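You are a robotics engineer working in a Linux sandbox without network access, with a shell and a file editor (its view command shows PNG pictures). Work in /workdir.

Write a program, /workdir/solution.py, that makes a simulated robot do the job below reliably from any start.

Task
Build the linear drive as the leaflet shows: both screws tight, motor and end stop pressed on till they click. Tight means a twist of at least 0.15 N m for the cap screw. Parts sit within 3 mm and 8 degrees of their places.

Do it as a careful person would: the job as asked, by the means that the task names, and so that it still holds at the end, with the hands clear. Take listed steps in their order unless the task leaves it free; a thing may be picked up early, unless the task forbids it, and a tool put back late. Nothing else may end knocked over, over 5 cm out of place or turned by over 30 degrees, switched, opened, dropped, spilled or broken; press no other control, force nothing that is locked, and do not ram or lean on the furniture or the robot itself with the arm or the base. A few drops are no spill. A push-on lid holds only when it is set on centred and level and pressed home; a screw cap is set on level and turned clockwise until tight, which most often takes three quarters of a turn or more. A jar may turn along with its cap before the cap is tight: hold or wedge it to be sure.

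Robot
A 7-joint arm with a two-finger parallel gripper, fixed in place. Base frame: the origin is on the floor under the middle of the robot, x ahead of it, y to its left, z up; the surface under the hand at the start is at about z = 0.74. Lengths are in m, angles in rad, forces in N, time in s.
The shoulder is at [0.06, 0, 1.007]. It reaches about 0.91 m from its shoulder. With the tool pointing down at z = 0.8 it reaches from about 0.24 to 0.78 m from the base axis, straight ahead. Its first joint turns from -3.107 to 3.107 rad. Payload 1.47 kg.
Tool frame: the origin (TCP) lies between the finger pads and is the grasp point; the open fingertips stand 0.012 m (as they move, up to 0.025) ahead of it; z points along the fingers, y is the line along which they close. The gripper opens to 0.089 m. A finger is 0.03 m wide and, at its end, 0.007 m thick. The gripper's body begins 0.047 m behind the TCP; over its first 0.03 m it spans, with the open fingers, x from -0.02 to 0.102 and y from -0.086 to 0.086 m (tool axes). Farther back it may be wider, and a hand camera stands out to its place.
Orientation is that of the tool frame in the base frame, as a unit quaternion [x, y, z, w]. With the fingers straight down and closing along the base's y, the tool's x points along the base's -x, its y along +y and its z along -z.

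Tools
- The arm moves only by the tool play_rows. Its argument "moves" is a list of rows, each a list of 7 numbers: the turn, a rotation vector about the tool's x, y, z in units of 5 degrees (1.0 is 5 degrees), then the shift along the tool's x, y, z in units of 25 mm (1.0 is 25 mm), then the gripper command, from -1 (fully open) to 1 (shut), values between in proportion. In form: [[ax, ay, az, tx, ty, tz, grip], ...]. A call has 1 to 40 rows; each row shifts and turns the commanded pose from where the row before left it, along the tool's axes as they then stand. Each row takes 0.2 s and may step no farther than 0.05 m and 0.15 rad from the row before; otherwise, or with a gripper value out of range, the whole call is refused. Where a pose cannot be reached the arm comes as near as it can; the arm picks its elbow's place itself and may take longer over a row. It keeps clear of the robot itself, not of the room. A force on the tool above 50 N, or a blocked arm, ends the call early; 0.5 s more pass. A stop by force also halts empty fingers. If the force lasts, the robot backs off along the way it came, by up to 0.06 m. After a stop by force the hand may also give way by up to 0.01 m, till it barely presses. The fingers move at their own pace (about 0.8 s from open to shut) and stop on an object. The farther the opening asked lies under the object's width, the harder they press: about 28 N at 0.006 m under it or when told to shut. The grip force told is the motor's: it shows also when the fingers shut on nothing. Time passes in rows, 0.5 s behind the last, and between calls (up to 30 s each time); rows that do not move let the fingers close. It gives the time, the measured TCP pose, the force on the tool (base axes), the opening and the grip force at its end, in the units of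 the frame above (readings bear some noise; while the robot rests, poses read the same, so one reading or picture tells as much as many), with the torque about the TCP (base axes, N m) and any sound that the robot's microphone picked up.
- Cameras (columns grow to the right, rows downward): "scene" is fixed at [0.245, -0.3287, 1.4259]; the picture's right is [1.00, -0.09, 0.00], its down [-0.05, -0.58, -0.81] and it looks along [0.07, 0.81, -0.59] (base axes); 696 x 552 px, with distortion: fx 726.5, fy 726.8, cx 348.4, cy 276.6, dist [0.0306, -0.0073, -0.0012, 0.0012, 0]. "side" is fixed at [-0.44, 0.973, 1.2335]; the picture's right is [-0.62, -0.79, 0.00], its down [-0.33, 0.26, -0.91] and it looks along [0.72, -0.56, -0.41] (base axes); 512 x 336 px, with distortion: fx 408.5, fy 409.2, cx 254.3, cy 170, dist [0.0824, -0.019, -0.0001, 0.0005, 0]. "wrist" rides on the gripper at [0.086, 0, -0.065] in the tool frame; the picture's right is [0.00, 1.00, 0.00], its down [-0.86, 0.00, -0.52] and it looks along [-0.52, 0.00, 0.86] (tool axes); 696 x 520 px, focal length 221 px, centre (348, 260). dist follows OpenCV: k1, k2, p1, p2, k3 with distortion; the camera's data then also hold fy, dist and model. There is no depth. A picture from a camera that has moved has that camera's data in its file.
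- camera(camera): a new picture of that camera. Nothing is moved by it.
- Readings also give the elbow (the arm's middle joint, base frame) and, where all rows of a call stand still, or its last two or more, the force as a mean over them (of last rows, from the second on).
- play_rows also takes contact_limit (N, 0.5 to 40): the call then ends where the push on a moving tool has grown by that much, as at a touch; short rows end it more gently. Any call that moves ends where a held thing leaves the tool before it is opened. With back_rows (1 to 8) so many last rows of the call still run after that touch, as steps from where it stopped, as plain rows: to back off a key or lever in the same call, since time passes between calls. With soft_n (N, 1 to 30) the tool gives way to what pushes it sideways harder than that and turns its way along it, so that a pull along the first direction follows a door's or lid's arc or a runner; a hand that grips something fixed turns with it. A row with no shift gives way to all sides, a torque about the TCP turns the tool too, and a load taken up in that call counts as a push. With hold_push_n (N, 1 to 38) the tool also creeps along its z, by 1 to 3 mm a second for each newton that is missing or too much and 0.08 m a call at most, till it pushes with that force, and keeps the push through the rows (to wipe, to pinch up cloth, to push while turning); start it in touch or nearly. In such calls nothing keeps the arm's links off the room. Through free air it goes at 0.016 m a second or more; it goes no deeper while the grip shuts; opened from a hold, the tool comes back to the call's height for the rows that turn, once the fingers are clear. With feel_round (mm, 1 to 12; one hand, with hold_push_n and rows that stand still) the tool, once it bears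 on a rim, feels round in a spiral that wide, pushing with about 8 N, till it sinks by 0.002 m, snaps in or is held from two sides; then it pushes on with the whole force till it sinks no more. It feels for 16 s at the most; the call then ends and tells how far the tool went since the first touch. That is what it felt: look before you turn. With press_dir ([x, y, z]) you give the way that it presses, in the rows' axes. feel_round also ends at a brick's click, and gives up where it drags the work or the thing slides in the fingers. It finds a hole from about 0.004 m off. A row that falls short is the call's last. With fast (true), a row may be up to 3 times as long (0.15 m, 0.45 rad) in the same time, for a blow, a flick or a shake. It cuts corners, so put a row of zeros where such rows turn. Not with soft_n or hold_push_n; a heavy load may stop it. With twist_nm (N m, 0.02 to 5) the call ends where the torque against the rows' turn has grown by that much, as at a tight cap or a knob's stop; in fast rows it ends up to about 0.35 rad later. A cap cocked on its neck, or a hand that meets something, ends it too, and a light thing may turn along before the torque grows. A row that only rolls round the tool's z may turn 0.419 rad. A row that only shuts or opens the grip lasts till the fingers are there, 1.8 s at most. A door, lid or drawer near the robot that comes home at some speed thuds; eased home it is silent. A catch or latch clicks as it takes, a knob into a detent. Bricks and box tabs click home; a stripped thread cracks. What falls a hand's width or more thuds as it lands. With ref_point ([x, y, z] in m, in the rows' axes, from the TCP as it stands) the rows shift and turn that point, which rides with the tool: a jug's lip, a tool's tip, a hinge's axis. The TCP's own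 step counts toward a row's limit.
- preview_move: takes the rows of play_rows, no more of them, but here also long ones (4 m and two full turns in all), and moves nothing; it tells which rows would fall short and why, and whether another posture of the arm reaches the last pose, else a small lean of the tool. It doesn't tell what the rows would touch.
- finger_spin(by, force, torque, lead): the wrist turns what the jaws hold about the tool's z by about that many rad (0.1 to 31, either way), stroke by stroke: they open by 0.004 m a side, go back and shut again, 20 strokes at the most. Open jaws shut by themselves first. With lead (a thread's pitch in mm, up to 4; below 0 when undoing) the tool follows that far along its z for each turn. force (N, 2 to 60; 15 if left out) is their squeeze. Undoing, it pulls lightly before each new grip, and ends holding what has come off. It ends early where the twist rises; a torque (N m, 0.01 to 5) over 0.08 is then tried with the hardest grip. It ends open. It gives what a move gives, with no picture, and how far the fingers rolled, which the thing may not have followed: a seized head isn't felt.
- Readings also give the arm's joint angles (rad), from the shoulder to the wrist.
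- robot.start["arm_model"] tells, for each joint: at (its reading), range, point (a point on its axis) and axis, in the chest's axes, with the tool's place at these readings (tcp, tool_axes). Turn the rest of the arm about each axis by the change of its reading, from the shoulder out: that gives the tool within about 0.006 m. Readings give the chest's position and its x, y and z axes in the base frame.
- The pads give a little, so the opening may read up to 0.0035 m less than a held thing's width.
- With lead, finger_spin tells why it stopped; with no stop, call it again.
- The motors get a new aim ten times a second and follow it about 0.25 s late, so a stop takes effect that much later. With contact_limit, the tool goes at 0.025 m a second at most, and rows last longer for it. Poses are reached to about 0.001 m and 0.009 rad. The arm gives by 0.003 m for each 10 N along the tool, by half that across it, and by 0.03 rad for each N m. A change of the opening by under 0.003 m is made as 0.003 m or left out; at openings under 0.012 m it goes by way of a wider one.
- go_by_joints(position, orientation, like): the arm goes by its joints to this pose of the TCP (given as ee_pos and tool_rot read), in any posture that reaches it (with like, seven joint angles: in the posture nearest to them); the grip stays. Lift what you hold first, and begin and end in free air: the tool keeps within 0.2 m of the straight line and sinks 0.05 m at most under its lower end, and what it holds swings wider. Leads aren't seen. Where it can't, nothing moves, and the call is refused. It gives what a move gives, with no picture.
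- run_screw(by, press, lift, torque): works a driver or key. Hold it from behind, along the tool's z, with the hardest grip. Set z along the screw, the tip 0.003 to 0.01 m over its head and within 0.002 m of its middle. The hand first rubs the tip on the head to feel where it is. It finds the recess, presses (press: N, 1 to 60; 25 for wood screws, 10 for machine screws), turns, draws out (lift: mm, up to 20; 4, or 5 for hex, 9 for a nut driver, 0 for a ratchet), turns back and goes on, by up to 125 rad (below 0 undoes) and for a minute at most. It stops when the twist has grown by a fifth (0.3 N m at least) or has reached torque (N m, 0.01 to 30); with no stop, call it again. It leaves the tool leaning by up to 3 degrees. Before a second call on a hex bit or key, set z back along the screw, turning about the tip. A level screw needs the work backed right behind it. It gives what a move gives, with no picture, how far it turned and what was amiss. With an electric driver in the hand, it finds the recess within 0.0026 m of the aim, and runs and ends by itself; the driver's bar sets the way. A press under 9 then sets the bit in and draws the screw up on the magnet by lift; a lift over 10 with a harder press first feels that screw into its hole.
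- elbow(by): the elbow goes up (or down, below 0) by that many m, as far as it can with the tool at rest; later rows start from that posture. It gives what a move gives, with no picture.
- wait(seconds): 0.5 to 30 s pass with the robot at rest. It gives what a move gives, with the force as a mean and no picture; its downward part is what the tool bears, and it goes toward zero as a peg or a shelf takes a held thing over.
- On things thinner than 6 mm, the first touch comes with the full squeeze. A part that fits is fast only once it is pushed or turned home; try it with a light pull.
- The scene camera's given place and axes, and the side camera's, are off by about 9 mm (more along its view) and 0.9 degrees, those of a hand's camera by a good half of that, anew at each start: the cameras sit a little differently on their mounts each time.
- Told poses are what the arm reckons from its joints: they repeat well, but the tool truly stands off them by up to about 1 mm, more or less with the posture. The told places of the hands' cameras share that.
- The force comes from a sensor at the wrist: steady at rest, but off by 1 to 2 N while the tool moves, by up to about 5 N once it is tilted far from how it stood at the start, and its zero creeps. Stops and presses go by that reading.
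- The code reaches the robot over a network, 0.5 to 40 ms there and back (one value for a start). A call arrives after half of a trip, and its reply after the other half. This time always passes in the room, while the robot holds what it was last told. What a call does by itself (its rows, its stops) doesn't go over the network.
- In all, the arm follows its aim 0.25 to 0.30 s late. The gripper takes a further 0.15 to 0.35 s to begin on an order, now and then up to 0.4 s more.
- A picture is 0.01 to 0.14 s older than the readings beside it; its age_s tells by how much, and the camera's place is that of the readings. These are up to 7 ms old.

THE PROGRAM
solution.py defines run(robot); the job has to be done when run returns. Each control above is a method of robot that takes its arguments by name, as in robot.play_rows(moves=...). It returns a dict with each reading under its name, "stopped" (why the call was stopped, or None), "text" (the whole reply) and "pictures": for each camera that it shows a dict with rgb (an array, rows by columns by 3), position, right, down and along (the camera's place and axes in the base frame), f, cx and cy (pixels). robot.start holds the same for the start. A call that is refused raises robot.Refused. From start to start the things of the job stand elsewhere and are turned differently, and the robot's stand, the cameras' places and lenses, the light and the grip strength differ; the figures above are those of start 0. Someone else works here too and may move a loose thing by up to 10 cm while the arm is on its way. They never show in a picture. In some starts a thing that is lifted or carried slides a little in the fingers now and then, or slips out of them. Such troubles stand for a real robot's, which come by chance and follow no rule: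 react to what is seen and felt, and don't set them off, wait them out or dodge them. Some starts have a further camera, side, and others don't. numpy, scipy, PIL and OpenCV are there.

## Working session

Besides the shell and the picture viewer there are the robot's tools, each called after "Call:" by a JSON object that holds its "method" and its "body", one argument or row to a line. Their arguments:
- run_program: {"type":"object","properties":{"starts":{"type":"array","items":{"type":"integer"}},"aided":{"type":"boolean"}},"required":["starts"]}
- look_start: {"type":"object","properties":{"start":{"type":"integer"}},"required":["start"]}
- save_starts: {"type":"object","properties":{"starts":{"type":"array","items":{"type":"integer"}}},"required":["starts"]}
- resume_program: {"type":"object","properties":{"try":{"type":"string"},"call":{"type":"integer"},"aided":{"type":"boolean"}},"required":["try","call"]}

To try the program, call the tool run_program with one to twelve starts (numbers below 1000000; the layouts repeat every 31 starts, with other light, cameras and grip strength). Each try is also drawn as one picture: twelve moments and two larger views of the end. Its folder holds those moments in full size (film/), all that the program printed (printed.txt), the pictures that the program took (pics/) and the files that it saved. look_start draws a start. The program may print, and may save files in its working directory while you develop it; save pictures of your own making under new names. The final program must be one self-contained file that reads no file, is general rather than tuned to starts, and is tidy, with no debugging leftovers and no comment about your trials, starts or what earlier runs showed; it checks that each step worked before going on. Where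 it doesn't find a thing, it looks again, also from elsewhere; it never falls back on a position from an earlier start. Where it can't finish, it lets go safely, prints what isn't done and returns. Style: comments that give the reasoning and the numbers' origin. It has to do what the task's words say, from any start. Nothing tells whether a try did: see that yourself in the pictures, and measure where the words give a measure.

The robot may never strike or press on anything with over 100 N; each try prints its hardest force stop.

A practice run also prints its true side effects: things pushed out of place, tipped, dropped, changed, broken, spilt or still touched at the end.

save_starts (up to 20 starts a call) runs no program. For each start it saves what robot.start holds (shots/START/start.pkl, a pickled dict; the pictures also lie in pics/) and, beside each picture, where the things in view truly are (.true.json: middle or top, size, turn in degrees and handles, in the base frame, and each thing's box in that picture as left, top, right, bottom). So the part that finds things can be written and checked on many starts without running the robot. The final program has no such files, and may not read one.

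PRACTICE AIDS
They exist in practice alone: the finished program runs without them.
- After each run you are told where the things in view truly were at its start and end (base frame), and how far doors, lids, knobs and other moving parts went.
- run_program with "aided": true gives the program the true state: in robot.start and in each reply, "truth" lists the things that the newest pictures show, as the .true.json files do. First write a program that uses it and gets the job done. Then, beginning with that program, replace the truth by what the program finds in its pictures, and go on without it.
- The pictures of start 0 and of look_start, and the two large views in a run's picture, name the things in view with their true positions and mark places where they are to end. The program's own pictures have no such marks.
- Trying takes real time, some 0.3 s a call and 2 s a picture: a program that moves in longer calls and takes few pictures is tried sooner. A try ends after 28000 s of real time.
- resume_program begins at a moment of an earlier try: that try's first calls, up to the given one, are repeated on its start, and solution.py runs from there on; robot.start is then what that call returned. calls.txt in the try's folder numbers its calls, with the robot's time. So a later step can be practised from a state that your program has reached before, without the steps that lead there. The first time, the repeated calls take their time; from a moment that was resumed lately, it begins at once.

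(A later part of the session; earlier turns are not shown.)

```bash
cd /workdir && cat src/d_vision.py
```

```text
# ---------------------------------------------------------------- pictures

# Colours as logarithms against the green bench, which takes out the light's colour and the exposure:
# red over green, blue over green, brightness.
COLOURS = {"bench": (0, 0, 0), "shade": (0.02, 0.01, -0.3), "light": (0.17, 0.11, 0.2), "grey": (0.17, 0.13, -0.3),
           "dark": (0.17, 0.13, -0.85), "dark in green light": (0.02, 0.03, -0.85), "blue": (-0.45, 0.63, -0.55),
           "pale blue": (-0.15, 0.45, -0.45), "green": (-0.5, -0.22, -0.3), "red": (0.96, 0.07, -0.67),
           "orange": (0.7, -0.22, -0.2), "yellow": (0.36, -0.85, 0.12), "brass": (0.42, -0.48, -0.3),
           "dull brass": (0.17, -0.22, -0.55)}
HIDDEN, EXPLAINED = len(COLOURS), len(COLOURS) + 1              # labels of pixels that tell nothing
# How well each colour suits a paint, from 0 to 1: metal glints and mirrors the bench, and paint is darker in shade.
LOOKS = {"steel": {"light": 1, "grey": 1, "dark": 1, "dark in green light": 1, "shade": 0.25},
         "light": {"light": 1, "grey": 1}, "dark": {"dark": 1, "dark in green light": 1, "grey": 0.4, "shade": 0.25},
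         "brass": {"brass": 1, "yellow": 1, "dull brass": 1, "light": 0.5, "grey": 0.4},
         "yellow": {"yellow": 1, "brass": 0.9, "dull brass": 0.6}, "orange": {"orange": 1, "red": 0.8},
         "red": {"red": 1, "orange": 0.6}, "blue": {"blue": 1, "pale blue": 1}, "green": {"green": 1},
         "print": dict.fromkeys(list(COLOURS)[2:], 1)}


def looks(paint):
    return np.array([LOOKS[paint].get(colour, 0) for colour in COLOURS] + [0, 0])


def camera_pose(picture):
    return pose(picture["position"], turn_of(np.c_[picture["right"], picture["down"], picture["along"]]))


class Shot:
    """A picture with the pose of its camera (x right, y down, z along), which is carrier times mount."""

    def __init__(self, picture, carrier, mount, hand=()):
        self.carrier, self.mount, self.hand = carrier, mount, list(hand)
        self.focal, self.centre = picture["f"], np.array([picture["cx"], picture["cy"]])
        self.image = cv2.GaussianBlur(picture["rgb"].astype(np.float32), (0, 0), 0.6)
        self.bounds = np.array(self.image.shape[1::-1]) - 1

    @property
    def camera(self):
        return self.carrier @ self.mount

    def project(self, points, camera=None):
        local = apply(inv(self.camera if camera is None else camera), points)
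        return local[..., :2] / np.maximum(local[..., 2:], 5 * MM) * self.focal + self.centre

    def mask(self, things, margin, paint=None):
        """The pixels that these things cover, or their parts of one paint, and so many pixels round them."""
        covered = np.zeros(self.image.shape[:2], np.uint8)
        solids = [(apply(thing.pose, hull), its) for thing in things
                  for hull, its in zip(thing.shape.hulls, thing.shape.paints)]
        for points, its in sorted(solids, key=lambda solid: round(solid[0][:, 2].max(), 3)):    # high ones hide low
            points = points[apply(inv(self.camera), points)[:, 2] > 8 * MM]
            if len(points):
                corners = cv2.convexHull(np.int32(self.project(points).round()))
                cv2.fillConvexPoly(covered, corners, int(paint in (None, its)))
        return cv2.dilate(covered, np.ones((2 * margin + 1,) * 2)) > 0

    def labels(self):
        """For each pixel the number of the nearest of the COLOURS; HIDDEN on the hand and the picture's border."""
        red, green, blue = np.log(self.image + 8).transpose(2, 0, 1)
        colour = np.stack([red - green, blue - green, green], -1)
        greenness = -colour[..., 0] - colour[..., 1]
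        bench = colour[(greenness > 0.2) & (greenness < 0.6)]
        colour = (colour - np.median(bench if len(bench) else colour.reshape(-1, 3), 0)) * [1, 1, 0.25]
        known = np.array(list(COLOURS.values())) * [1, 1, 0.25]
        labels = np.argmax(colour @ known.T - (known ** 2).sum(1) / 2, -1).astype(np.uint8)
        labels[self.mask(self.hand, 4)] = labels[[0, -1]] = labels[:, [0, -1]] = HIDDEN
        return labels

    def unexplained(self, shape, things):
        """The labels, but EXPLAINED where a colour of this shape may just as well come from a known thing."""
        labels, own = self.labels.copy(), np.max([looks(paint) for paint in shape.paints], 0)
        for paint in {paint for thing in things for paint in thing.shape.paints}:
            shared = (own > 0.3) & (looks(paint) > 0.3)
            if shared.any():
                labels[self.mask(things, 8 if paint == "print" else 1, paint) & shared[self.labels]] = EXPLAINED
        return labels

    def look_up(self, points, image=None):
        """The labels where these points lie in the picture, or the values of another image there."""
        x, y = np.moveaxis(np.int32(np.clip(self.project(points) + 0.5, 0, self.bounds)), -1, 0)
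        return (self.labels if image is None else image)[y, x]

    def sees(self, points, things):
        """Which of the points lie in the picture with nothing before them."""
        pixels = self.project(points)
        seen = ((pixels > 6) & (pixels < self.bounds - 6)).all(1)
        steps = 0.003 * 1.12 ** np.arange(50)                    # shares of the way to the camera, fine at first
        sight = points[seen, None] + steps[:, None] * (self.camera[:3, 3] - points[seen, None])
        sight = sight.reshape(-1, 3)
        hidden = (distance(things, sight, MM) < -0.02 * MM) | (distance(self.hand, sight, 2 * MM) < MM)
        seen[seen] = ~hidden.reshape(-1, len(steps)).any(1)
        return seen

    def slopes(self, pixels, normals, offsets):
        """How sharply the colour changes across each edge point, at these offsets along its normal."""
        spots = pixels[:, None] + offsets[:, None] * normals[:, None]
        change = 0
        for along in (-0.8, 0.0, 0.8):
            for across in (-0.6, 0.6):
                where = np.float32(spots + (across * normals + along * normals[:, ::-1] * [1, -1])[:, None])
                change = change + np.sign(across) * cv2.remap(self.image, where, None, cv2.INTER_CUBIC)
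        return norm(change, axis=2) / 3


class Edges:
    """The edge points of a thing that one shot shows, and where in the picture they are found."""

    def __init__(self, shot, thing, others):
        self.shot = shot
        points, along = thing.shape.edges(apply(inv(thing.pose), shot.camera[:3, 3]))
        seen = shot.sees(apply(thing.pose, points), [thing, *others])
        self.points, self.along = points[seen], along[seen]
        self.normals = self.lay(thing.pose)[1]

    def lay(self, where):
        pixels = self.shot.project(apply(where, self.points))
        along = self.shot.project(apply(where, self.points + 0.1 * MM * self.along)) - pixels
        return pixels, unit(along)[:, ::-1] * [1, -1]

    def measure(self, where, reach):
        """Look for the sharpest change within reach pixels across each point; near ones are preferred."""
        pixels, self.normals = self.lay(where)
        offsets = np.arange(-reach, reach + 0.01, 0.25)
        slopes = self.shot.slopes(pixels, self.normals, offsets)
        tops = (slopes[:, 1:-1] >= slopes[:, :-2]) & (slopes[:, 1:-1] >= slopes[:, 2:])
        best = np.argmax(tops * slopes[:, 1:-1] * np.exp(-(offsets[1:-1] / reach) ** 2), 1)
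        rows = np.arange(len(best))
        before, top, after = (slopes[rows, best + k] for k in range(3))
        self.offsets = offsets[best + 1] + 0.125 * (before - after) / np.minimum(before - 2 * top + after, -1e-3)
        self.weights = tops[rows, best] * np.clip((top - 5) / 15, 0, 1)      # grain alone gives slopes up to 5
        self.found = pixels + np.clip(self.offsets, -reach, reach)[:, None] * self.normals

    def misses(self, where, mount=None):
        camera = None if mount is None else self.shot.carrier @ mount
        return ((self.shot.project(apply(where, self.points), camera) - self.found) * self.normals).sum(1) * self.weights

    def scores(self, places):
        """For a stack of poses, how much edge of the right direction lies under the points."""
        pixels = np.float32(self.shot.project(apply(places, self.points)))
        normals = np.float32(self.normals)
        ahead, behind = (cv2.remap(self.shot.image, pixels + k * normals, None, cv2.INTER_LINEAR) for k in (1, -1))
        return np.tanh(norm(ahead - behind, axis=2) / 40).sum(1)


class Likeness(Edges):
    """The edges of a held thing just where the hand's camera showed them, so that errors of the shape cancel."""

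    def __init__(self, shot, thing, others):
        super().__init__(shot, thing, others)
        if len(self.points):
            self.measure(thing.pose, 2.5)
            back, clear = inv(thing.pose) @ shot.camera, self.weights > 0.1
            depth = apply(inv(back), self.points)[:, 2:]
            self.points = apply(back, np.c_[(self.found - shot.centre) / shot.focal * depth, depth])[clear]
            self.normals = self.normals[clear]

    def follow(self, hold, shot):
        """The thing's pose in the hand now, if it has clearly slid or swung from hold by up to 1 cm; else hold.

        One picture hardly shows a move along the line of sight, so only what weight can do is allowed for.
        """
        if len(self.points) < 10:
            return hold
        self.shot, across = shot, shot.carrier[:3, 1]
        up = unit(UP - across * across[2])
        pivot = pose(apply(shot.carrier, (0, 0, 0.015)), turn_of(np.c_[up, np.cross(across, up), across]))
        lever = max(norm(apply(hold, self.points), axis=1).max(), 0.04)
        by = grid(np.arange(-40, 21) * MM / 4, [0], [0], [0], [0], np.arange(-20, 21) * MM / 2 / lever)
        poses = pivot @ pose(by[:, :3], by[:, 3:]) @ inv(pivot) @ shot.carrier @ hold
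        far = abs(by[:, 0]) + abs(by[:, 5]) * lever
        scores = self.scores(poses) / len(self.points) - 6 * far - 4 * abs(by[:, 5]) * lever
        return inv(shot.carrier) @ poses[scores.argmax()] if scores.max() > scores[far < 0.6 * MM].max() + 0.05 else hold


def grid(*spans):
    return np.stack(np.meshgrid(*spans, indexing="ij"), -1).reshape(-1, len(spans))


def fit(thing, shots, others=(), slide=0.0, turn=0.0, free=(1, 1, 0, 0, 0, 1), pivot=None):
    """Move a thing till its edges lie on the pictures' edges. Tells the share of them that do, and their number.

    free names the shifts and turns to adjust, in the frame pivot (else the base's axes at the thing's middle).
    First the thing is tried on a grid: up to slide along that frame's x and y, and up to turn about its z.
    """
    pivot = pose(thing.middle) if pivot is None else pivot
    free = np.array(free, bool)

    def moved(by):
        return pivot @ pose(by[..., :3], by[..., 3:]) @ inv(pivot) @ start

    def edges():
        return [e for e in (Edges(shot, thing, others) for shot in shots) if len(e.points) > 5]

    start = thing.pose
    seen = edges()
    if seen and slide:
        pixel = min(norm(e.shot.camera[:3, 3] - thing.middle) / e.shot.focal for e in seen)
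        shifts = np.linspace(-slide, slide, 2 * int(np.ceil(slide / pixel / 1.2)) + 1)
        tries = []
        for angle in np.linspace(-turn, turn, 2 * int(np.ceil(turn * thing.shape.size / pixel / 3)) + 1):
            places = moved(grid(shifts, shifts, [0], [0], [0], [angle]))
            score = sum(e.scores(places) for e in seen)
            tries.append((score.max(), places[score.argmax()]))
        thing.pose = start = max(tries, key=lambda pair: pair[0])[1]
        seen = edges()
    if not seen:
        return 0.0, 0

    def misses(values):
        by[free] = values * np.repeat([MM, 2 * MM / thing.shape.size], 3)[free]
        where = moved(by)
        return np.concatenate([e.misses(where) for e in seen] + [values / 10])

    by, values = np.zeros(6), np.zeros(free.sum())
    for reach in (2.5, 2, 1.5, 1.5):
        for e in seen:
            e.measure(thing.pose, reach)
        values = least_squares(misses, values, loss="cauchy", f_scale=reach / 4, max_nfev=8).x
        misses(values)
        thing.pose = moved(by)
    on_edge = np.concatenate([e.weights * (abs(e.offsets) < 0.8) for e in seen])
    return on_edge.mean(), len(on_edge)


def calibrate(housing, shots, others, slide):
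    """Find the camera's true mount: the one with which all shots show the housing in the same place."""
    seen = []
    for shot in shots:
        alone = Thing("housing", housing.pose)
        share, count = fit(alone, [shot], others, slide, slide * 3, free=(1, 1, 1, 0, 0, 1))
        if share > 0.45 and count > 120:
            seen.append(Edges(shot, alone, others))
            seen[-1].measure(alone.pose, 1.5)
    if len(seen) < 4:
        raise Trouble("too few pictures show the housing")
    start, mount = housing.pose, shots[0].mount

    def moved(x):
        return start @ pose([*x[:2] * MM, 0], UP * x[2] * MM), mount @ pose(x[3:6] * MM, x[6:] * MM)

    def misses(x):
        where, mounted = moved(x)
        return np.concatenate([e.misses(where, mounted) for e in seen] + [x / 10])

    values = np.zeros(9)
    for scale in (3, 0.5, 0.4, 0.4):
        values = least_squares(misses, values, loss="cauchy", f_scale=scale).x
        housing.pose, found = moved(values)
        for shot in shots:
            shot.mount = found
        for e in seen:
            e.measure(housing.pose, 1.5)
    return found


def seam(shot, centre):
    """How far the seam of the closed half nuts is turned from the x axis of their frame; 0 if it doesn't show."""
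    angles = np.arange(-40, 40.1, 0.5) * DEG
    side = np.sign(apply(inv(centre), shot.camera[:3, 3])[0])
    wall = apply(centre, (14.9 * side * heading(angles)[:, None] + np.outer(np.arange(3, 22), UP)) * MM)
    red = cv2.remap(shot.image[..., 0], np.float32(shot.project(wall)), None, cv2.INTER_LINEAR)
    line = abs(2 * red[5:-5] - red[:-10] - red[10:]).mean(1)    # a hairline, dark or bright, on a smooth wall
    return angles[5 + np.argmax(line)] if line.max() > 3 * np.median(line) else 0.0


# ---------------------------------------------------------------- finding things

SURE = 1.15                         # a score that chance matches don't reach
REVERSIBLE = ("black bearing", "orange bearing", "ring")


@functools.cache
def swatches(shape, sight):
    """Spots on a shape and beside it as seen from a direction, and what each label there says for or against it."""
    gap = np.clip(shape.width / 8, 1.5 * MM, 8 * MM)
    ray = np.linspace(-1, 1, 41)[:, None] * shape.size * unit(np.array(sight))

    def some(points, offsets, clear):
        points = points[np.random.default_rng(0).permutation(len(points))[:200]]
        room = shape.distance((points[:, None] + offsets).reshape(-1, 3)).reshape(len(points), -1).min(1)
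        return points[room > clear][:40]

    on, beside = some(shape.skin(gap, -0.5 * MM), ray[22:], -MM), some(shape.skin(gap, 1.5 * gap), ray, gap)
    paints = np.array([looks(paint) for paint in shape.paint(on)])
    votes = np.vstack([(paints - 0.5) / len(on), np.tile(0.5 - (paints > 0.5).any(0), (len(beside), 1)) / len(beside)])
    votes[:, HIDDEN:] = 0
    votes[len(on):, EXPLAINED] = 0.4 / len(beside)
    return np.vstack([on, beside]), votes


def period_of(thing):
    return thing.shape.period if abs(thing.pose[2, 2]) > 0.999 else 2 * np.pi


def stances(name, tilts=(0,)):
    """The ways a thing is turned when it is tipped by one of these angles."""
    found = []
    for tilt in tilts:
        thing = Thing(name, pose(turn=(tilt * DEG, 0, 0)))
        step = min(20 * DEG, 1.5 * thing.shape.width / thing.shape.size)
        found += [upright((0, 0, 0), yaw) @ thing.pose for yaw in np.arange(0, period_of(thing) + 1e-6, step)]
    return found


def tumbles(name):
    """All the ways a thing may be turned after a fall: its z points everywhere, and it is spun about that."""
    shape = SHAPES[name]
    step = 22.5 * DEG if shape.size < 0.1 else np.clip(shape.width / shape.size, 9 * DEG, 15 * DEG)
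    spins = upright((0, 0, 0), np.arange(0, shape.period, 30 * DEG) if shape.period > 1 else [0])
    return [tool_pose((0, 0, 0), yaw, np.pi - tilt) @ spin for tilt in np.arange(0, np.pi + 0.01, step)
            for yaw in np.linspace(0, 2 * np.pi, int(2 * np.pi * np.sin(tilt) / step) + 1, endpoint=False)
            for spin in spins]


def overlaps(thing, others):
    points = apply(thing.pose, thing.shape.skin(thing.shape.width / 5, -0.5 * MM))
    return (distance(others, points, MM) < -MM).mean() > 0.15 or any(
        other.name == thing.name and norm(other.middle - thing.middle) < 0.01 for other in others)


def settle(thing, shots, others, slide=4 * MM, spin=False):
    """Fit a roughly placed thing to the three nearest shots that show it. With spin, every yaw is tried."""
    shape, period = thing.shape, period_of(thing)
    shots = [s for s in shots if (s.look_up(apply(thing.pose, shape.hulls[0])) != HIDDEN).mean() > 0.4]
    shots = sorted(shots, key=lambda shot: norm(shot.camera[:3, 3] - thing.middle))[:3]
    tries = []
    for yaw in np.arange(0, period, np.pi if shape.size > 0.1 else np.pi / 6) if spin and period else (0,):
        trial = Thing(thing.name, upright(thing.middle, yaw) @ pose(-thing.middle) @ thing.pose)
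        share, count = fit(trial, shots, others, slide, min(period / 2, 15 * DEG), free=(1, 1, 0, 0, 0, period > 0))
        tries.append((share * count / (count + 10), trial.pose))
    share, thing.pose = max(tries, key=lambda pair: pair[0])
    return share


def bench_top(shots, centre):
    """The corners of the bench top: the hull of the widest patch of its plane that most shots show in its colour."""
    span = np.arange(-0.8, 0.8, 0.008)
    places = grid(span, span, [0]) + [*centre[:2], TABLE]
    labels = np.array([shot.look_up(places) for shot in shots])
    green = np.uint8((labels == 0).sum(0) > 0.6 * (labels != HIDDEN).sum(0)).reshape(len(span), -1)
    patches = cv2.connectedComponents(cv2.morphologyEx(green, cv2.MORPH_OPEN, np.ones((3, 3))))[1].ravel()
    return ConvexHull(places[patches == np.argmax(np.bincount(patches)[1:]) + 1, :2])


def inside(top, places):
    """How far places lie within the bench top's edge."""
    return -(places[..., :2] @ top.equations[:, :2].T + top.equations[:, 2]).max(-1)


class Search:
    """Looks for a thing within radius of a centre, in some shots, among the known things and on the bench top."""

    def __init__(self, name, shots, others, centre, radius, top=None):
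        self.name, self.shape, self.shots, self.others = name, SHAPES[name], shots, others
        self.centre, self.radius, self.top = np.array(centre), radius, top
        self.labels = [shot.unexplained(self.shape, others) for shot in shots]
        self.relief = np.full((900, 900), TABLE)                # what a thing may rest on, in cells of 2.5 mm
        for other in others:
            if other.shape.high[2] < 0.09:
                points = apply(other.pose, other.shape.skin(2 * MM, -0.3 * MM))
                np.maximum.at(self.relief, self.cells(points), points[:, 2] + 0.3 * MM)

    def cells(self, points):
        return tuple(np.moveaxis(np.int32(np.clip((points - self.centre)[..., :2] / (2.5 * MM) + 450, 0, 899)), -1, 0))

    def rested(self, turn, places):
        """The thing turned like this with its middle over each place, let down till it touches."""
        turn = turn @ pose(-self.shape.middle)
        points = apply(turn, self.shape.skin(self.shape.width / 4, -MM))
        height = (self.relief[self.cells(places[:, None] + points)] - points[:, 2]).max(1) + MM
        height = np.maximum(height, TABLE - apply(turn, np.vstack(self.shape.hulls))[:, 2].min())
        return shifted(turn, np.c_[places[:, :2], height])

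    def colours(self, poses, weights=None):
        """How well the colours fit at a stack of like poses, up to 1: its paint on it, none of its paints round it."""
        total, weight = 0, 0.1
        for i, (shot, labels) in enumerate(zip(self.shots, self.labels)):
            away = shot.camera[:3, 3] - apply(poses, self.shape.middle[None])[:, 0]
            sight = (unit(away.mean(0)) if self.radius < 0.1 else UP) @ poses[0, :3, :3]
            points, votes = swatches(self.shape, tuple(np.round(sight * 2.5) + 0.0))
            labels = shot.look_up(apply(poses, points), labels)
            share = (labels != HIDDEN).mean(1) ** 4 * 0.3 / norm(away, axis=1) * (1 if weights is None else weights[i])
            total, weight = total + votes[np.arange(len(points)), labels].sum(1) * share, weight + share
        return total / weight

    def places(self):
        """Places worth trying, and for each how much every shot's word counts: little if something stands before it.

        They are where the shots show much of the thing's paint that nothing else accounts for, but not only that.
        """
        shape, step = self.shape, np.clip(self.shape.width / 7, 2.5 * MM, 0.012)
        span = np.arange(-self.radius, self.radius, step)
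        places = grid(span, span, [0])
        places = places[norm(places, axis=1) < self.radius] + self.centre
        places = places[inside(self.top, places) > 0] if self.top else places
        places[:, 2] = self.relief[self.cells(places)] + min(shape.width / 2, shape.middle[2])
        if len(places) > 400:
            own, votes, voters = np.max([looks(paint) for paint in shape.paints], 0) > 0.5, 0, 0.1
            for shot, labels in zip(self.shots, self.labels):
                size = int(0.8 * shape.width * shot.focal / (shot.camera[2, 3] - TABLE)) + 1
                near, wide = (shot.look_up(places, cv2.blur(np.float32(own[labels]), (k, k))) for k in (size, 4 * size))
                seen = shot.look_up(places) != HIDDEN
                votes, voters = votes + seen * near * (1.2 - wide), voters + seen
            best = np.argsort(-votes / (voters + 0.5))[:1500]
            places = places[best[votes[best] > 0.3 * np.median(votes[best[:30]])]]
        return places, np.array([0.15 + 0.85 * shot.sees(places, self.others) for shot in self.shots])

    def guesses(self, turns, count, apart):
        """The likeliest poses by colour alone, the best first; their axes lie that far apart somewhere."""
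        places, weights = self.places()
        found, chosen = [], []
        for turn in turns if len(places) else ():
            poses = self.rested(turn, places)
            scores = self.colours(poses, weights)
            found += [(scores[i], poses[i]) for i in np.argsort(-scores)[:3000 // len(turns) + 1]]
        ends = np.array([[0, 0, self.shape.low[2]], [0, 0, self.shape.high[2]]])
        for score, where in sorted(found, key=lambda pair: -pair[0])[:2000]:
            if len(chosen) == count or score < max(0.1, 0.55 * chosen[0][0] if chosen else 0):
                break
            gaps = [norm(apply(where, ends) - apply(other.pose, ends[::way]), axis=1).max()
                    for _, other in chosen for way in (1, -1)]
            if min(gaps, default=1) > apart and not overlaps(Thing(self.name, where), self.others):
                chosen.append((score, Thing(self.name, where)))
        return chosen

    def roughly(self, turns=None):
        """Matches with the thing upright or in one of these stances, the best first; colours and edges score 1 each."""
        found, size = [], self.shape.size
        for colour, thing in self.guesses(turns or stances(self.name), 6, np.clip(size, 0.02, 0.05)):
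            plate = 0.1 < size < 0.3 and thing.upright          # colours don't tell its two ends apart
            share = settle(thing, self.shots, self.others, max(4 * MM, size / 12), plate)
            if not overlaps(thing, self.others):
                found.append((colour + share, thing))
        return sorted(found, key=lambda pair: -pair[0])

    def polish(self, thing):
        """Shake a guess, keep the shakes that fit colours and edges best, and so on; then lay it on the edges."""
        shape, dice, start = self.shape, np.random.default_rng(0), thing.pose @ pose(self.shape.middle)
        shift = np.clip(shape.width / 12, 1.5 * MM, 4 * MM) + (shape.high - shape.low - shape.width).clip(0) / 12
        mean, spread = np.zeros(6), np.diag(np.r_[shift, np.full(3, 7 * DEG)] ** 2)
        for _ in range(14 if shape.size > 0.1 else 6):
            edges = [e for e in (Edges(shot, thing, self.others) for shot in self.shots) if len(e.points) > 5]
            shakes = np.vstack([mean, dice.multivariate_normal(mean, spread, 300)])
            poses = start @ pose(shakes[:, :3], shakes[:, 3:]) @ pose(-shape.middle)
            scores = self.colours(poses) + sum(e.scores(poses) / len(e.points) for e in edges) / len(self.shots)
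            sunk = np.maximum(TABLE - MM - apply(poses, np.vstack(shape.hulls))[..., 2].min(1), 0)
            best = shakes[np.argsort(30 * sunk - scores)[:20]]
            mean, spread = best.mean(0), 0.25 * spread + 0.75 * (best - mean).T @ (best - mean) / 20
            thing.pose = start @ pose(mean[:3], mean[3:]) @ pose(-shape.middle)
        return fit(thing, self.shots, self.others, free=(1,) * 6)

    def judge(self, thing, share, count):
        """A fit's rank and its score. Of two like fits, the one that accounts for more edges ranks higher."""
        score = share + self.colours(thing.pose[None])[0]
        possible = thing.bottom > TABLE - 4 * MM and not overlaps(thing, self.others)
        return (score + 0.3 * np.log1p(share * count)) * possible, score * possible, thing

    def closely(self, hint):
        """The best match in near shots and its score, however the thing is turned; hint is a pose that it may have."""
        shape, found = self.shape, []
        for where in [hint] + [t.pose for _, t in self.guesses(tumbles(self.name), 8, shape.width / 4)]:
            for thing in Thing(self.name, where), Thing(self.name, where @ shape.flip):
                found.append(self.judge(thing, *self.polish(thing)))
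        rank, score, thing = max(found, key=lambda match: match[0])
        if self.name in REVERSIBLE and thing.pose[2, 2] < 0 or self.name == "spindle" and self.wrong_end(thing):
            thing.pose = thing.pose @ shape.flip
        if abs(thing.pose[2, 2]) > 0.96:                        # nearly level is level, unless it lies on something
            level = pose(thing.middle, np.cross(thing.pose[:3, 2], UP) * np.sign(thing.pose[2, 2]))
            level = Thing(self.name, level @ pose(-thing.middle) @ thing.pose)
            level = self.judge(level, *fit(level, self.shots, self.others, free=(1, 1, 1, 0, 0, shape.period > 0)))
            even = np.ptp(self.relief[self.cells(apply(thing.pose, shape.hulls[0]))]) < MM
            if level[0] > rank - (0.3 if even or abs(thing.pose[2, 2]) > 0.997 else 0.04):
                _, score, thing = level
        ground = self.rested(pose(turn=turn_of(thing.pose)), thing.middle[None])[0]
        if abs(ground[2, 3] - thing.pose[2, 3]) < 2.5 * MM:
            thing.pose = ground
        return score, thing

    def wrong_end(self, spindle):
        """The spindle's ends have much the same outline, but only the upper one shows the thread's stripes."""
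        axis = apply(spindle.pose, np.outer(np.r_[15:58, 122:165] * MM, UP))
        stripes = sum(abs(np.diff(shot.look_up(axis, shot.image)[:, 1].reshape(2, -1))).clip(0, 30).sum(1)
                      for shot in self.shots if (shot.look_up(axis) != HIDDEN).all())
        return np.any(stripes) and stripes[0] > 1.3 * stripes[1]
```

```bash
cd /workdir && cat src/c_shapes.py; cat dev.py x2.py skip.py build.py t15.py
```

```text
# ---------------------------------------------------------------- shapes, in mm, measured on the parts

class Solid:
    """A prism between two heights; flat is the signed distance to its outline. With no paint it is a hole."""

    def __init__(self, flat, low, high, paint, x=0, y=0, z=0, turn=(0, 0, 0)):
        self.flat, self.low, self.high, self.paint = flat, low, high, paint
        self.frame = pose((x, y, z), turn)
        rays, reach = heading(np.linspace(0, 2 * np.pi, 1441))[:, :2], np.zeros(1441)
        for step in 256 * 0.5 ** np.arange(17):
            reach += step * (flat(*(rays.T * (reach + step))) < 0)
        self.outline = rays * reach[:, None]
        self.arc = np.r_[0, np.cumsum(norm(np.diff(self.outline, axis=0), axis=1))]

    def distance(self, points):
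        x, y, z = ((points - self.frame[:3, 3]) @ self.frame[:3, :3]).T
        side, end = self.flat(x, y), np.maximum(self.low - z, z - self.high)
        return np.hypot(np.maximum(side, 0), np.maximum(end, 0)) + np.minimum(np.maximum(side, end), 0)

    def hull(self):
        corners = self.outline[np.argmax(self.outline @ heading(np.arange(16) * np.pi / 8)[:, :2].T, 0)]
        return apply(self.frame, np.c_[np.tile(corners, (2, 1)), np.repeat([self.low, self.high], 16)])

    def ring(self, height, gap):
        """Points round the outline at one height, about gap apart, and the outline's direction there."""
        count = max(int(self.arc[-1] / gap), 12)
        along = (np.arange(count) + 0.5) / count * self.arc[-1]
        ahead, behind = (apply(self.frame, np.c_[np.interp(s, self.arc, self.outline[:, 0]),
                                                 np.interp(s, self.arc, self.outline[:, 1]), np.full(count, height)])
                         for s in (along + 0.05, along - 0.05))
        return (ahead + behind) / 2, unit(ahead - behind)


def rod(radius, *rest, **place):
    return Solid(lambda x, y: np.hypot(x, y) - radius, *rest, **place)


def slab(half_x, half_y, *rest, corner=0.0, **place):
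    def flat(x, y):
        x, y = abs(x) - half_x + corner, abs(y) - half_y + corner
        return np.hypot(np.maximum(x, 0), np.maximum(y, 0)) + np.minimum(np.maximum(x, y), 0) - corner
    return Solid(flat, *rest, **place)


def half_rod(radius, *rest):
    return Solid(lambda x, y: np.maximum(np.hypot(x + 7, y) - radius, -x - 7), *rest, x=7)


def hexagon(half_width, *rest):
    return Solid(lambda x, y: np.hypot(x, y) * np.cos(wrap(np.arctan2(y, x), np.pi / 3)) - half_width, *rest)


def toothed(teeth, *rest):
    """A gear of module 2.5 with a tooth on its x axis: the tips stand a module above the pitch circle."""
    def flat(x, y):
        off = abs(wrap(np.arctan2(y, x) * teeth)) / np.pi
        return np.hypot(x, y) - 1.25 * teeth - np.clip((0.4 - off) * 10, -3.1, 2.3)
    return Solid(flat, *rest)


class Shape:
    """Solids added and cut in their order. It looks the same when turned by period about its z (0: by any angle)."""

    def __init__(self, *solids, period=0.0):
        self.solids, self.period = solids, period
        self.hulls, self.paints = zip(*[(solid.hull() * MM, solid.paint) for solid in solids if solid.paint])
        self.low, self.high = np.vstack(self.hulls).min(0), np.vstack(self.hulls).max(0)
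        self.middle, (_, self.width, self.size) = (self.low + self.high) / 2, np.sort(self.high - self.low)
        self.flip = pose(2 * self.middle[2] * UP, (np.pi, 0, 0))
        self.gap = np.sqrt(self.size / MM) / 3                  # some hundred edge points, whatever the size

    def distance(self, points):
        total = np.full(len(points), np.inf)
        for solid in self.solids:
            here = solid.distance(points / MM) * MM
            total = np.minimum(total, here) if solid.paint else np.maximum(total, -here)
        return total

    def paint(self, points):
        """The paint at each point; none outside."""
        names = np.full(len(points), "", object)
        for solid in self.solids:
            names[solid.distance(points / MM) < 0] = solid.paint or ""
        return names

    def rims(self):
        """Points on the edges and the edges' directions: of four spots round such a point, one lies in the part,
        or two of different paint."""
        found = []
        for solid in self.solids:
            for height in (solid.low, solid.high):
                points, along = solid.ring(height, self.gap)
                axis = solid.frame[:3, 2]
                spots = np.sort([self.paint((points + i * axis + j * np.cross(along, axis)) * MM)
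                                 for i in (-0.2, 0.2) for j in (-0.2, 0.2)], 0)
                keep = (spots[1] == "") & (spots[2] != spots[3])
                found.append((points[keep] * MM, along[keep]))
        return tuple(map(np.vstack, zip(*found)))

    def edges(self, eye):
        """The rims, and the lines where a wall turns away from an eye at this place."""
        found = [self.rims]
        for solid in self.solids:
            if solid.paint and solid.high - solid.low > 3 * self.gap:
                foot, along = solid.ring(solid.low, 0.3)
                axis = solid.frame[:3, 2]
                facing = (np.cross(along, axis) * (eye / MM - foot)).sum(1) > 0
                rise = np.arange(self.gap, solid.high - solid.low - self.gap / 2, self.gap)
                points = (foot[facing != np.roll(facing, 1), None] + rise[:, None] * axis).reshape(-1, 3) * MM
                points = points[abs(self.distance(points)) < 0.05 * MM]
                found.append((points, np.tile(axis, (len(points), 1))))
        return tuple(map(np.vstack, zip(*found)))

    @functools.cache
    def skin(self, gap, out=0.0):
        """Points about gap apart on the surface, or that far out from it."""
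        spans = [np.arange(a - out - gap / 3, b + out + gap, gap) for a, b in zip(self.low, self.high)]
        points = np.stack(np.meshgrid(*spans), -1).reshape(-1, 3)
        points = points[abs(self.distance(points) - out) < 0.6 * gap]
        for _ in range(3):
            here = self.distance(points)
            slope = np.stack([self.distance(points + 1e-5 * axis) - here for axis in np.eye(3)], 1)
            points = points - unit(slope) * (here - out)[:, None]
        return points[abs(self.distance(points) - out) < 0.1 * MM]


def bearing(radius, height, seal_out, seal_in, bore, seal):
    return Shape(rod(radius, 0, height, "steel"), rod(seal_out, 0, height, seal), rod(seal_in, 0, height, "steel"),
                 rod(bore, 0, height, None))


ALONG_X, ALONG_Y = (0, np.pi / 2, 0), (np.pi / 2, 0, 0)
SPINDLE_AXIS, PINION_AXIS = -20.0, 32.5             # on the housing's x; the gears' pitch radii add up to 52.5
SCREW_HOLES, DOWELS = [(57.3, 36.9), (-57.3, -36.9)], [(-57.3, 36.9), (57.3, -36.9)]
NEST = slab(97.5, 61.5, 0, 5, "dark"), slab(77.6, 58, 5, 17.5, "dark"), slab(69, 49, 5, 17.5, None)
HOUSING = (slab(68, 48, 5, 46.5, "light", corner=8), rod(41.1, 16, 46.5, None, SPINDLE_AXIS),
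           rod(28.05, 16, 46.5, None, 32.7), *[rod(4.1, 25, 46.5, None, *at) for at in SCREW_HOLES],
           rod(18, 11, 16, None, SPINDLE_AXIS), rod(9, 16, 22, "light", PINION_AXIS),
           rod(4, 22, 32, "steel", PINION_AXIS), *[rod(3, 46.5, 54.8, "steel", *at) for at in DOWELS])
SHAPES = {
    "nest": Shape(*NEST, period=np.pi),
    "housing": Shape(*HOUSING, period=2 * np.pi),
    "housing in its nest": Shape(*NEST, *HOUSING, period=2 * np.pi),
    "leaflet": Shape(slab(210, 1, 0, 306, "print", turn=(-np.pi / 6, 0, 0)), period=2 * np.pi),
    "robot": Shape(rod(85, 0, 350, "light")),
    "spindle stand": Shape(slab(62.8, 27.8, 0, 5, "dark", 35), rod(17, 5, 47, "dark"), rod(16.5, 5, 23, "dark", 70),
                           rod(11, 5, 47, None), rod(5, 5, 23, None, 70), period=2 * np.pi),
    "key stand": Shape(slab(55.8, 46.8, 0, 4, "blue", 0, -24.8), slab(17.4, 17.4, 4, 43.7, "blue", corner=4),
                       slab(53, 18, 4, 20, "blue", 0, -51, corner=4), rod(5, 4, 43.7, None),
                       *[rod(4.5, 4, 20, None, x, -51) for x in (-17.5, 17.5)], period=2 * np.pi),
    "black bearing": bearing(17.5, 11, 14.65, 10.4, 7.5, "dark"),
    "orange bearing": bearing(21, 12, 18, 13.2, 10, "orange"),
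    "gear": Shape(toothed(28, 0, 12, "light"), rod(16.9, 12, 23, "light"), period=np.pi / 14),
    "gear hub": Shape(rod(16.9, 0, 23, "light"), hexagon(8.8, 0, 23, None), period=np.pi / 3),
    "pinion": Shape(toothed(14, 0, 12, "brass"), rod(9.8, 12, 24, "brass"), rod(4.1, 0, 24, None), period=np.pi / 7),
    "spindle": Shape(rod(8, 0, 166.5, "steel"), rod(10, 33, 61, "steel"), rod(6, 166.5, 178.7, "steel"),
                     rod(4.7, 178.7, 180, "steel")),
    "cover": Shape(slab(68, 48, 0, 5, "blue", corner=8), rod(25.7, 5, 15.3, "blue", SPINDLE_AXIS),
                   rod(22.3, 5, 11.4, "blue", PINION_AXIS), rod(21.3, 9, 15.3, None, SPINDLE_AXIS),
                   rod(13, 0, 9, None, SPINDLE_AXIS), rod(19.2, 5, 11.4, None, PINION_AXIS),
                   rod(4.8, 0, 5, None, PINION_AXIS), *[rod(4.2, 0, 5, None, *at) for at in SCREW_HOLES],
                   *[rod(3.1, 0, 5, None, *at) for at in DOWELS], period=2 * np.pi),
    "screw": Shape(rod(4, 0, 13, "dark"), rod(6.5, 13, 21, "dark"), rod(3.3, 17, 21, None)),
    "key": Shape(slab(9.2, 9, -36.3, 36.3, "orange", z=98, turn=ALONG_X, corner=5), rod(3.4, 0, 90, "dark"),
                 period=np.pi),
    "ring": Shape(rod(23, 0, 10, "red"), rod(10.5, 0, 10, None)),
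    "half nut": Shape(half_rod(14.9, 0, 24, "brass"), half_rod(13.3, 24, 26, "brass"), rod(8.8, 0, 26, None),
                      period=2 * np.pi),
    "carriage": Shape(rod(20, 0, 33.3, "green"), rod(15.4, 0, 26, None), rod(8.8, 26, 33.3, None),
                      *[rod(4, *span, "steel", z=17, turn=ALONG_Y) for span in ((-27.5, -20), (20, 27.5))],
                      period=np.pi),
    "motor": Shape(rod(18.6, 15.5, 71, "dark"), rod(16.6, 71, 73, "dark"), rod(4, 0, 15.5, "steel"),
                   rod(6, 73, 76, "steel")),
    "end stop": Shape(rod(13, 0, 18, "yellow"), rod(4.8, 0, 13, None)),
}


@functools.cache
def hand_shape(opening):
    """The hand in the tool's frame at an opening in whole mm: body, camera, and each finger with its links."""
    half, tip = opening / 2, fingertip(opening * MM) / MM
    link = np.array([half + 12, tip - 42]), np.array([np.interp(opening, [0, 40, 89], [43, 58, 74]), -60])
    solids = [slab(24.5, 51, -90, -47, "light", 3.5, corner=12), slab(37.5, 51, -160, -85, "light", corner=30),
              slab(12, 16, -125, -88, "dark", -45),
              slab(12, 13, -24, 0, "dark", 85.5, 0, -77.7, turn=(0, -0.55, 0)),
              slab(8, 10, -56, 0, "dark", 80, 0, -95, turn=(0, 0.94, 0))]
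    for side in (-1, 1):
        (y, z), (dy, dz) = link[0], link[1] - link[0]
        solids += [slab(15.5, 3.5, tip - 9, tip, "dark", 0, side * (half + 3.5)),
                   slab(15.5, 6.5, tip - 42, tip - 9, "dark", 0, side * (half + 6.5)),
                   slab(9, 11, -4, np.hypot(dy, dz) + 8, "dark", 0, side * y, z,
                        turn=(-side * np.arctan2(dy, dz), 0, 0))]
    return Shape(*solids)


class Thing:
    def __init__(self, name, where, shape=None):
        self.name, self.pose, self.shape = name, where, shape or SHAPES[name]
        self.fixed = False                          # a fixture, or a part that is built in
        self.checked = False                        # it has been looked at from near by since it was last touched

    @property
    def middle(self):
        return apply(self.pose, self.shape.middle)

    @property
    def bottom(self):
        return apply(self.pose, np.vstack(self.shape.hulls))[:, 2].min()

    @property
    def upright(self):
        return self.pose[2, 2] > 0.999


def distance(things, points, limit):
    """From each point to the nearest of the things, up to a limit; below 0 inside one."""
    total = np.full(len(points), limit)
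    for thing in things:
        local = apply(inv(thing.pose), points)
        near = ((local > thing.shape.low - limit) & (local < thing.shape.high + limit)).all(1)
        if near.any():
            total[near] = np.minimum(total[near], thing.shape.distance(local[near]))
    return total
# ---- dev wrapper (appended by build.py)
import os as _os, pickle as _pk, time as _tm, builtins as _bi
_LOG = open('log.txt', 'w') if 'runs' in _os.getcwd() else None
np.set_printoptions(precision=4, suppress=True, linewidth=200)
def log(*a):
    _bi.print(*a, file=_LOG, flush=True)
class Rec:
    def __init__(s, r):
        s.r = r; s.start = r.start; s.Refused = r.Refused; s.n = 0; s.last = r.start; s.f = open('rec.pkl', 'wb'); s.tag = ''; s.truth = {}
        _pk.dump(dict(n=0, name='start', kw={}, out={k: v for k, v in r.start.items() if k != 'pictures'}), s.f)
    def __getattr__(s, name):
        def call(**kw):
            t = _tm.time()
            try: out = getattr(s.r, name)(**kw)
            except s.r.Refused as e:
                log('   !! REFUSED', name, np.round(kw.get('position', 0), 3), np.round(kw.get('like', 0), 2), 'from', s.last['joint angles'], str(e)[:300])
                if globals().get('STOP_REFUSED'): raise SystemExit
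                raise
            s.n += 1
            o = {k: v for k, v in out.items() if k != 'pictures'}
            o['pictures'] = {c: {k: v for k, v in p.items() if k != 'rgb'} for c, p in (out.get('pictures') or {}).items()}
            if name == 'camera': s.seen = out.get('truth')
            else: s.last = o; o.pop('truth', None)
            _pk.dump(dict(n=s.n, name=name, kw=kw, out=o, real=_tm.time() - t, tag=s.tag, last=s.last), s.f); s.f.flush()
            return out
        return call
# ---- dev logging
import traceback as _tb
_N={'small black ball bearing':'black bearing','white gear wheel':'gear','brass pinion':'pinion','short threaded spindle':'spindle','blue housing cover':'cover','large orange ball bearing':'orange bearing','red buffer ring':'ring','bronze half nut':'half nut','green nut carriage':'carriage','cap screw':'screw','yellow end stop':'end stop','black motor':'motor','gear housing':'housing','tee handled hex key':'key'}
def _err(job,name,where,t=None):
    seen=getattr(job.robot,'seen',None) or []
    c=[t for t in seen if _N.get(t['name'])==name]
    if not c: return '(unseen)'
    sh=SHAPES[name];m=apply(where,{'housing':(0,0,.0299)}.get(name,sh.middle))
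    t=min(c,key=lambda t:norm(t['centre']-m));d=(m-t['centre'])*1e3
    dy=np.degrees(wrap(yaw_of(where)-np.radians(t['yaw']),sh.period)) if sh.period else 0
    return '(%.1f %.1f %.1f|%.0f tilt %.0f/%s)'%(*d,dy,np.degrees(tilt_of(where)),t.get('tilt'))
def _T(job): return '%d %.0fs'%(job.robot.n,job.robot.last['time_s'])
def _wrap(cls,name,after=None,before=None):
    f=getattr(cls,name)
    def g(s,*a,**k):
        if before: before(s,*a,**k)
        try: r=f(s,*a,**k)
        except (Trouble,Stuck) as e:
            if not getattr(e,'logged',0): log('   !!',_T(s) if hasattr(s,'robot') else '',name,repr(e));e.logged=1
            raise
        if after: after(s,r,*a,**k)
        return r
    setattr(cls,name,g)
_fit0=fit;_lastfit=[0,0]
def fit(*a,**k):
    r=_fit0(*a,**k);_lastfit[:]=r;return r
_settle0=settle;_lastsettle=[0]
def settle(*a,**k):
    _lastsettle[0]=_settle0(*a,**k);return _lastsettle[0]
_wrap(Search,'roughly',lambda s,r,*a:s.radius<.5 or not r or r[0][0]<SURE and 1 and log('   rough',s.name,[(round(float(a),2),t.middle.round(3).tolist()) for a,t in r[:3]]))
_wrap(Search,'closely',lambda s,r,*a:log('   closely',s.name,'%.2f'%r[0],r[1].middle))
def _b_install(s,name,*a,**k): s.robot.tag=name;log(_T(s),'INSTALL',name)
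_wrap(Work,'install',before=_b_install)
def _lean(w): return np.degrees(np.arcsin(w[2,0]))
def _b_pick(s,t,way):
    w=t.pose@way.tool;log(' ',_T(s),'pick',t.name,t.middle,'w %.0f lean %.0f cost %.1f'%(way.width*1e3,_lean(w),way.cost))
_wrap(Bench,'pick',lambda s,r,t,*a,**k:log('   picked w %.4f F %.0f err'%(s.arm.width,s.arm.reply['finger_force']),_err(s,t.name,t.pose),'share %.2f'%_lastsettle[0]),_b_pick)
def _b_ch(s): s._h=s.hold
def _a_ch(s,r):
    d=s.hold@inv(s._h);log('   ',_T(s),'hold err',_err(s,s.held.name,s.arm.pose@s.hold),'' if np.allclose(d,np.eye(4)) else 'SLID %s %.1f'%((s.hold-s._h)[:3,3]*1e3,turn_of(d)[1]/DEG))
_wrap(Bench,'check_hold',_a_ch,_b_ch)
_wrap(Work,'insert',lambda s,r,seat,p:log('   ',_T(s),'inserted h %.1f'%(1e3*((s.arm.pose@s.hold)[2,3]-seat.goals[p,2,3])),'lean %.0f'%_lean(s.arm.pose),'guide',_err(s,s.guide.name,s.guide.pose)))
def _b_la(s,t): log('  ',_T(s),'LOOK AGAIN',t.name,t.middle,'lastfit %.2f %d'%tuple(_lastfit),_err(s,t.name,t.pose))
_wrap(Work,'look_again',lambda s,r,t:log('  ',_T(s),'found',t.name,t.middle,_err(s,t.name,t.pose)),_b_la)
_wrap(Work,'inspect',lambda s,r,t,seat,*a:log('    inspect',r,'%.2f'%_lastfit[0],'seat',_err(s,t.name,seat.goals[np.argmin(abs(yaw_of(inv(seat.goals)@t.pose)))])))
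_wrap(Job,'measure_gear',lambda s,r,g,*a:log('    gear',_err(s,'gear',g.pose)))
_wrap(Job,'measure_spindle',lambda s,r:log('    spindle',_err(s,'spindle',s.the('spindle').pose)))
_wrap(Work,'shift',before=lambda s,t,*a:log('  SHIFT',t.name))
_wrap(Work,'clear_way',before=lambda s,t,*a:log('  CLEAR WAY',t.name))
_wrap(Work,'put_aside',before=lambda s:log('  PUT ASIDE',s.held.name))
_wrap(Job,'press_on',lambda s,r,*a:log('    click',s.arm.heard.split()))
_seam0=seam
def seam(*a):
    r=_seam0(*a);log('    seam %.1f'%(r/DEG),[t['yaw'] for t in _R[0].seen or [] if 'half' in t['name']],'housing %.0f'%(yaw_of(a[1])/DEG));return r
_R=[0]
_wrap(Job,'squeeze',lambda s,r,*a:log('    squeeze',r[0]))
_wrap(Job,'tighten',lambda s,r,t:log('   ',_T(s),'tight',_err(s,'screw',t.pose)))
_wrap(Bench,'travel');_wrap(Work,'place');_wrap(Work,'persist')
_note0=Arm.note
def _note(s,reply):
    if 'turned' in reply: log('      screw:',reply['stopped'],'turned %.1f z %.4f w %.4f'%(reply['turned'] or 0,reply['ee_pos'][2],reply['gripper_width']))
    return _note0(s,reply)
Arm.note=_note
def _a_survey(s,r):
    log(_T(s),'surveyed; mount',(inv(s.told_mount)@s.mount)[:3,3]*1e3,turn_of(inv(s.told_mount)@s.mount)/DEG)
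    s.robot.seen=list(s.robot.all.values())
    log('   ',*[t.name[:4]+_err(s,t.name,t.pose).split('|')[0] for t in s.things if t.name in _N.values()])
_wrap(Job,'survey',_a_survey)
_shoot0=Bench.shoot
def _shoot(s,picture=None):
    n=len(s.strayed);r=_shoot0(s,picture)
    for t in getattr(s.robot,'seen',None) or []: s.robot.all[(t['name'],tuple(t['centre']))]=t
    for t in s.strayed[n:]: log('    STRAYED',t.name,_err(s,t.name,t.pose))
    return r
Bench.shoot=_shoot
if globals().get('SKIP_TIGHTEN'): Job.tighten=lambda s,screw:None
_run0=run
def run(robot):
    r=_R[0]=Rec(robot);r.all={};r.seen=None
    try: _run0(r)
    except Exception: log(_tb.format_exc());print(_tb.format_exc()[-300:])
    import resource
    log('END',r.n,r.last['time_s'],'cpu %.0f'%_tm.process_time(),'MB',resource.getrusage(0).ru_maxrss//1024)
SKIP_TIGHTEN=True
import sys,glob
src=''.join(open(f).read() for f in sorted(glob.glob('/workdir/src/*.py')))
open('/workdir/sol.py','w').write(src)
extra=''.join(open('/workdir/'+f).read() for f in sys.argv[1:])
open('/workdir/solution.py','w').write(src+('\n\n'+extra if extra else ''))
import sys
from vz import *
for d in sys.argv[1:]:
    L=rec.load(d);print(d)
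    for i,l in enumerate(L):
        if l['name']=='run_screw':
            P=lambda o:pose(o['ee_pos'],Rotation.from_quat(o['tool_rot']).as_rotvec())
            a,b=P(L[i-1]['last']),P(l['out'])
            nxt=next(m for m in L[i:] if m['name']=='camera');T=nxt['out']['truth'];c=P(nxt['last'])
            k=[t for t in T if 'key' in t['name']];s=[t for t in T if 'cap screw' in t['name']]
            s=min(s,key=lambda t:norm(np.array(t['centre'][:2])-b[:2,3])) if s else None
            kk=apply(inv(c),k[0]['centre'])*1e3 if k else np.zeros(3)
            sc=np.array(s['centre']) if s else np.zeros(3)
            tip=lambda p:(apply(p,(0,0,.114))-sc-[0,0,.0105])*1e3
            print(l['n'],'%-8s'%(l['out']['stopped'] or '-')[4:12],'%4.1f'%l['out']['turned'],'from',tip(a).round(1),'to',tip(b).round(1),'tilt %.1f dyaw %4.0f'%(180-tilt_of(b)/DEG,wrap(yaw_of(b)-yaw_of(a))/DEG),'key in hand',kk.round(1),'scr z',sc[2],'F',np.round(l['out']['ft_force']))
```

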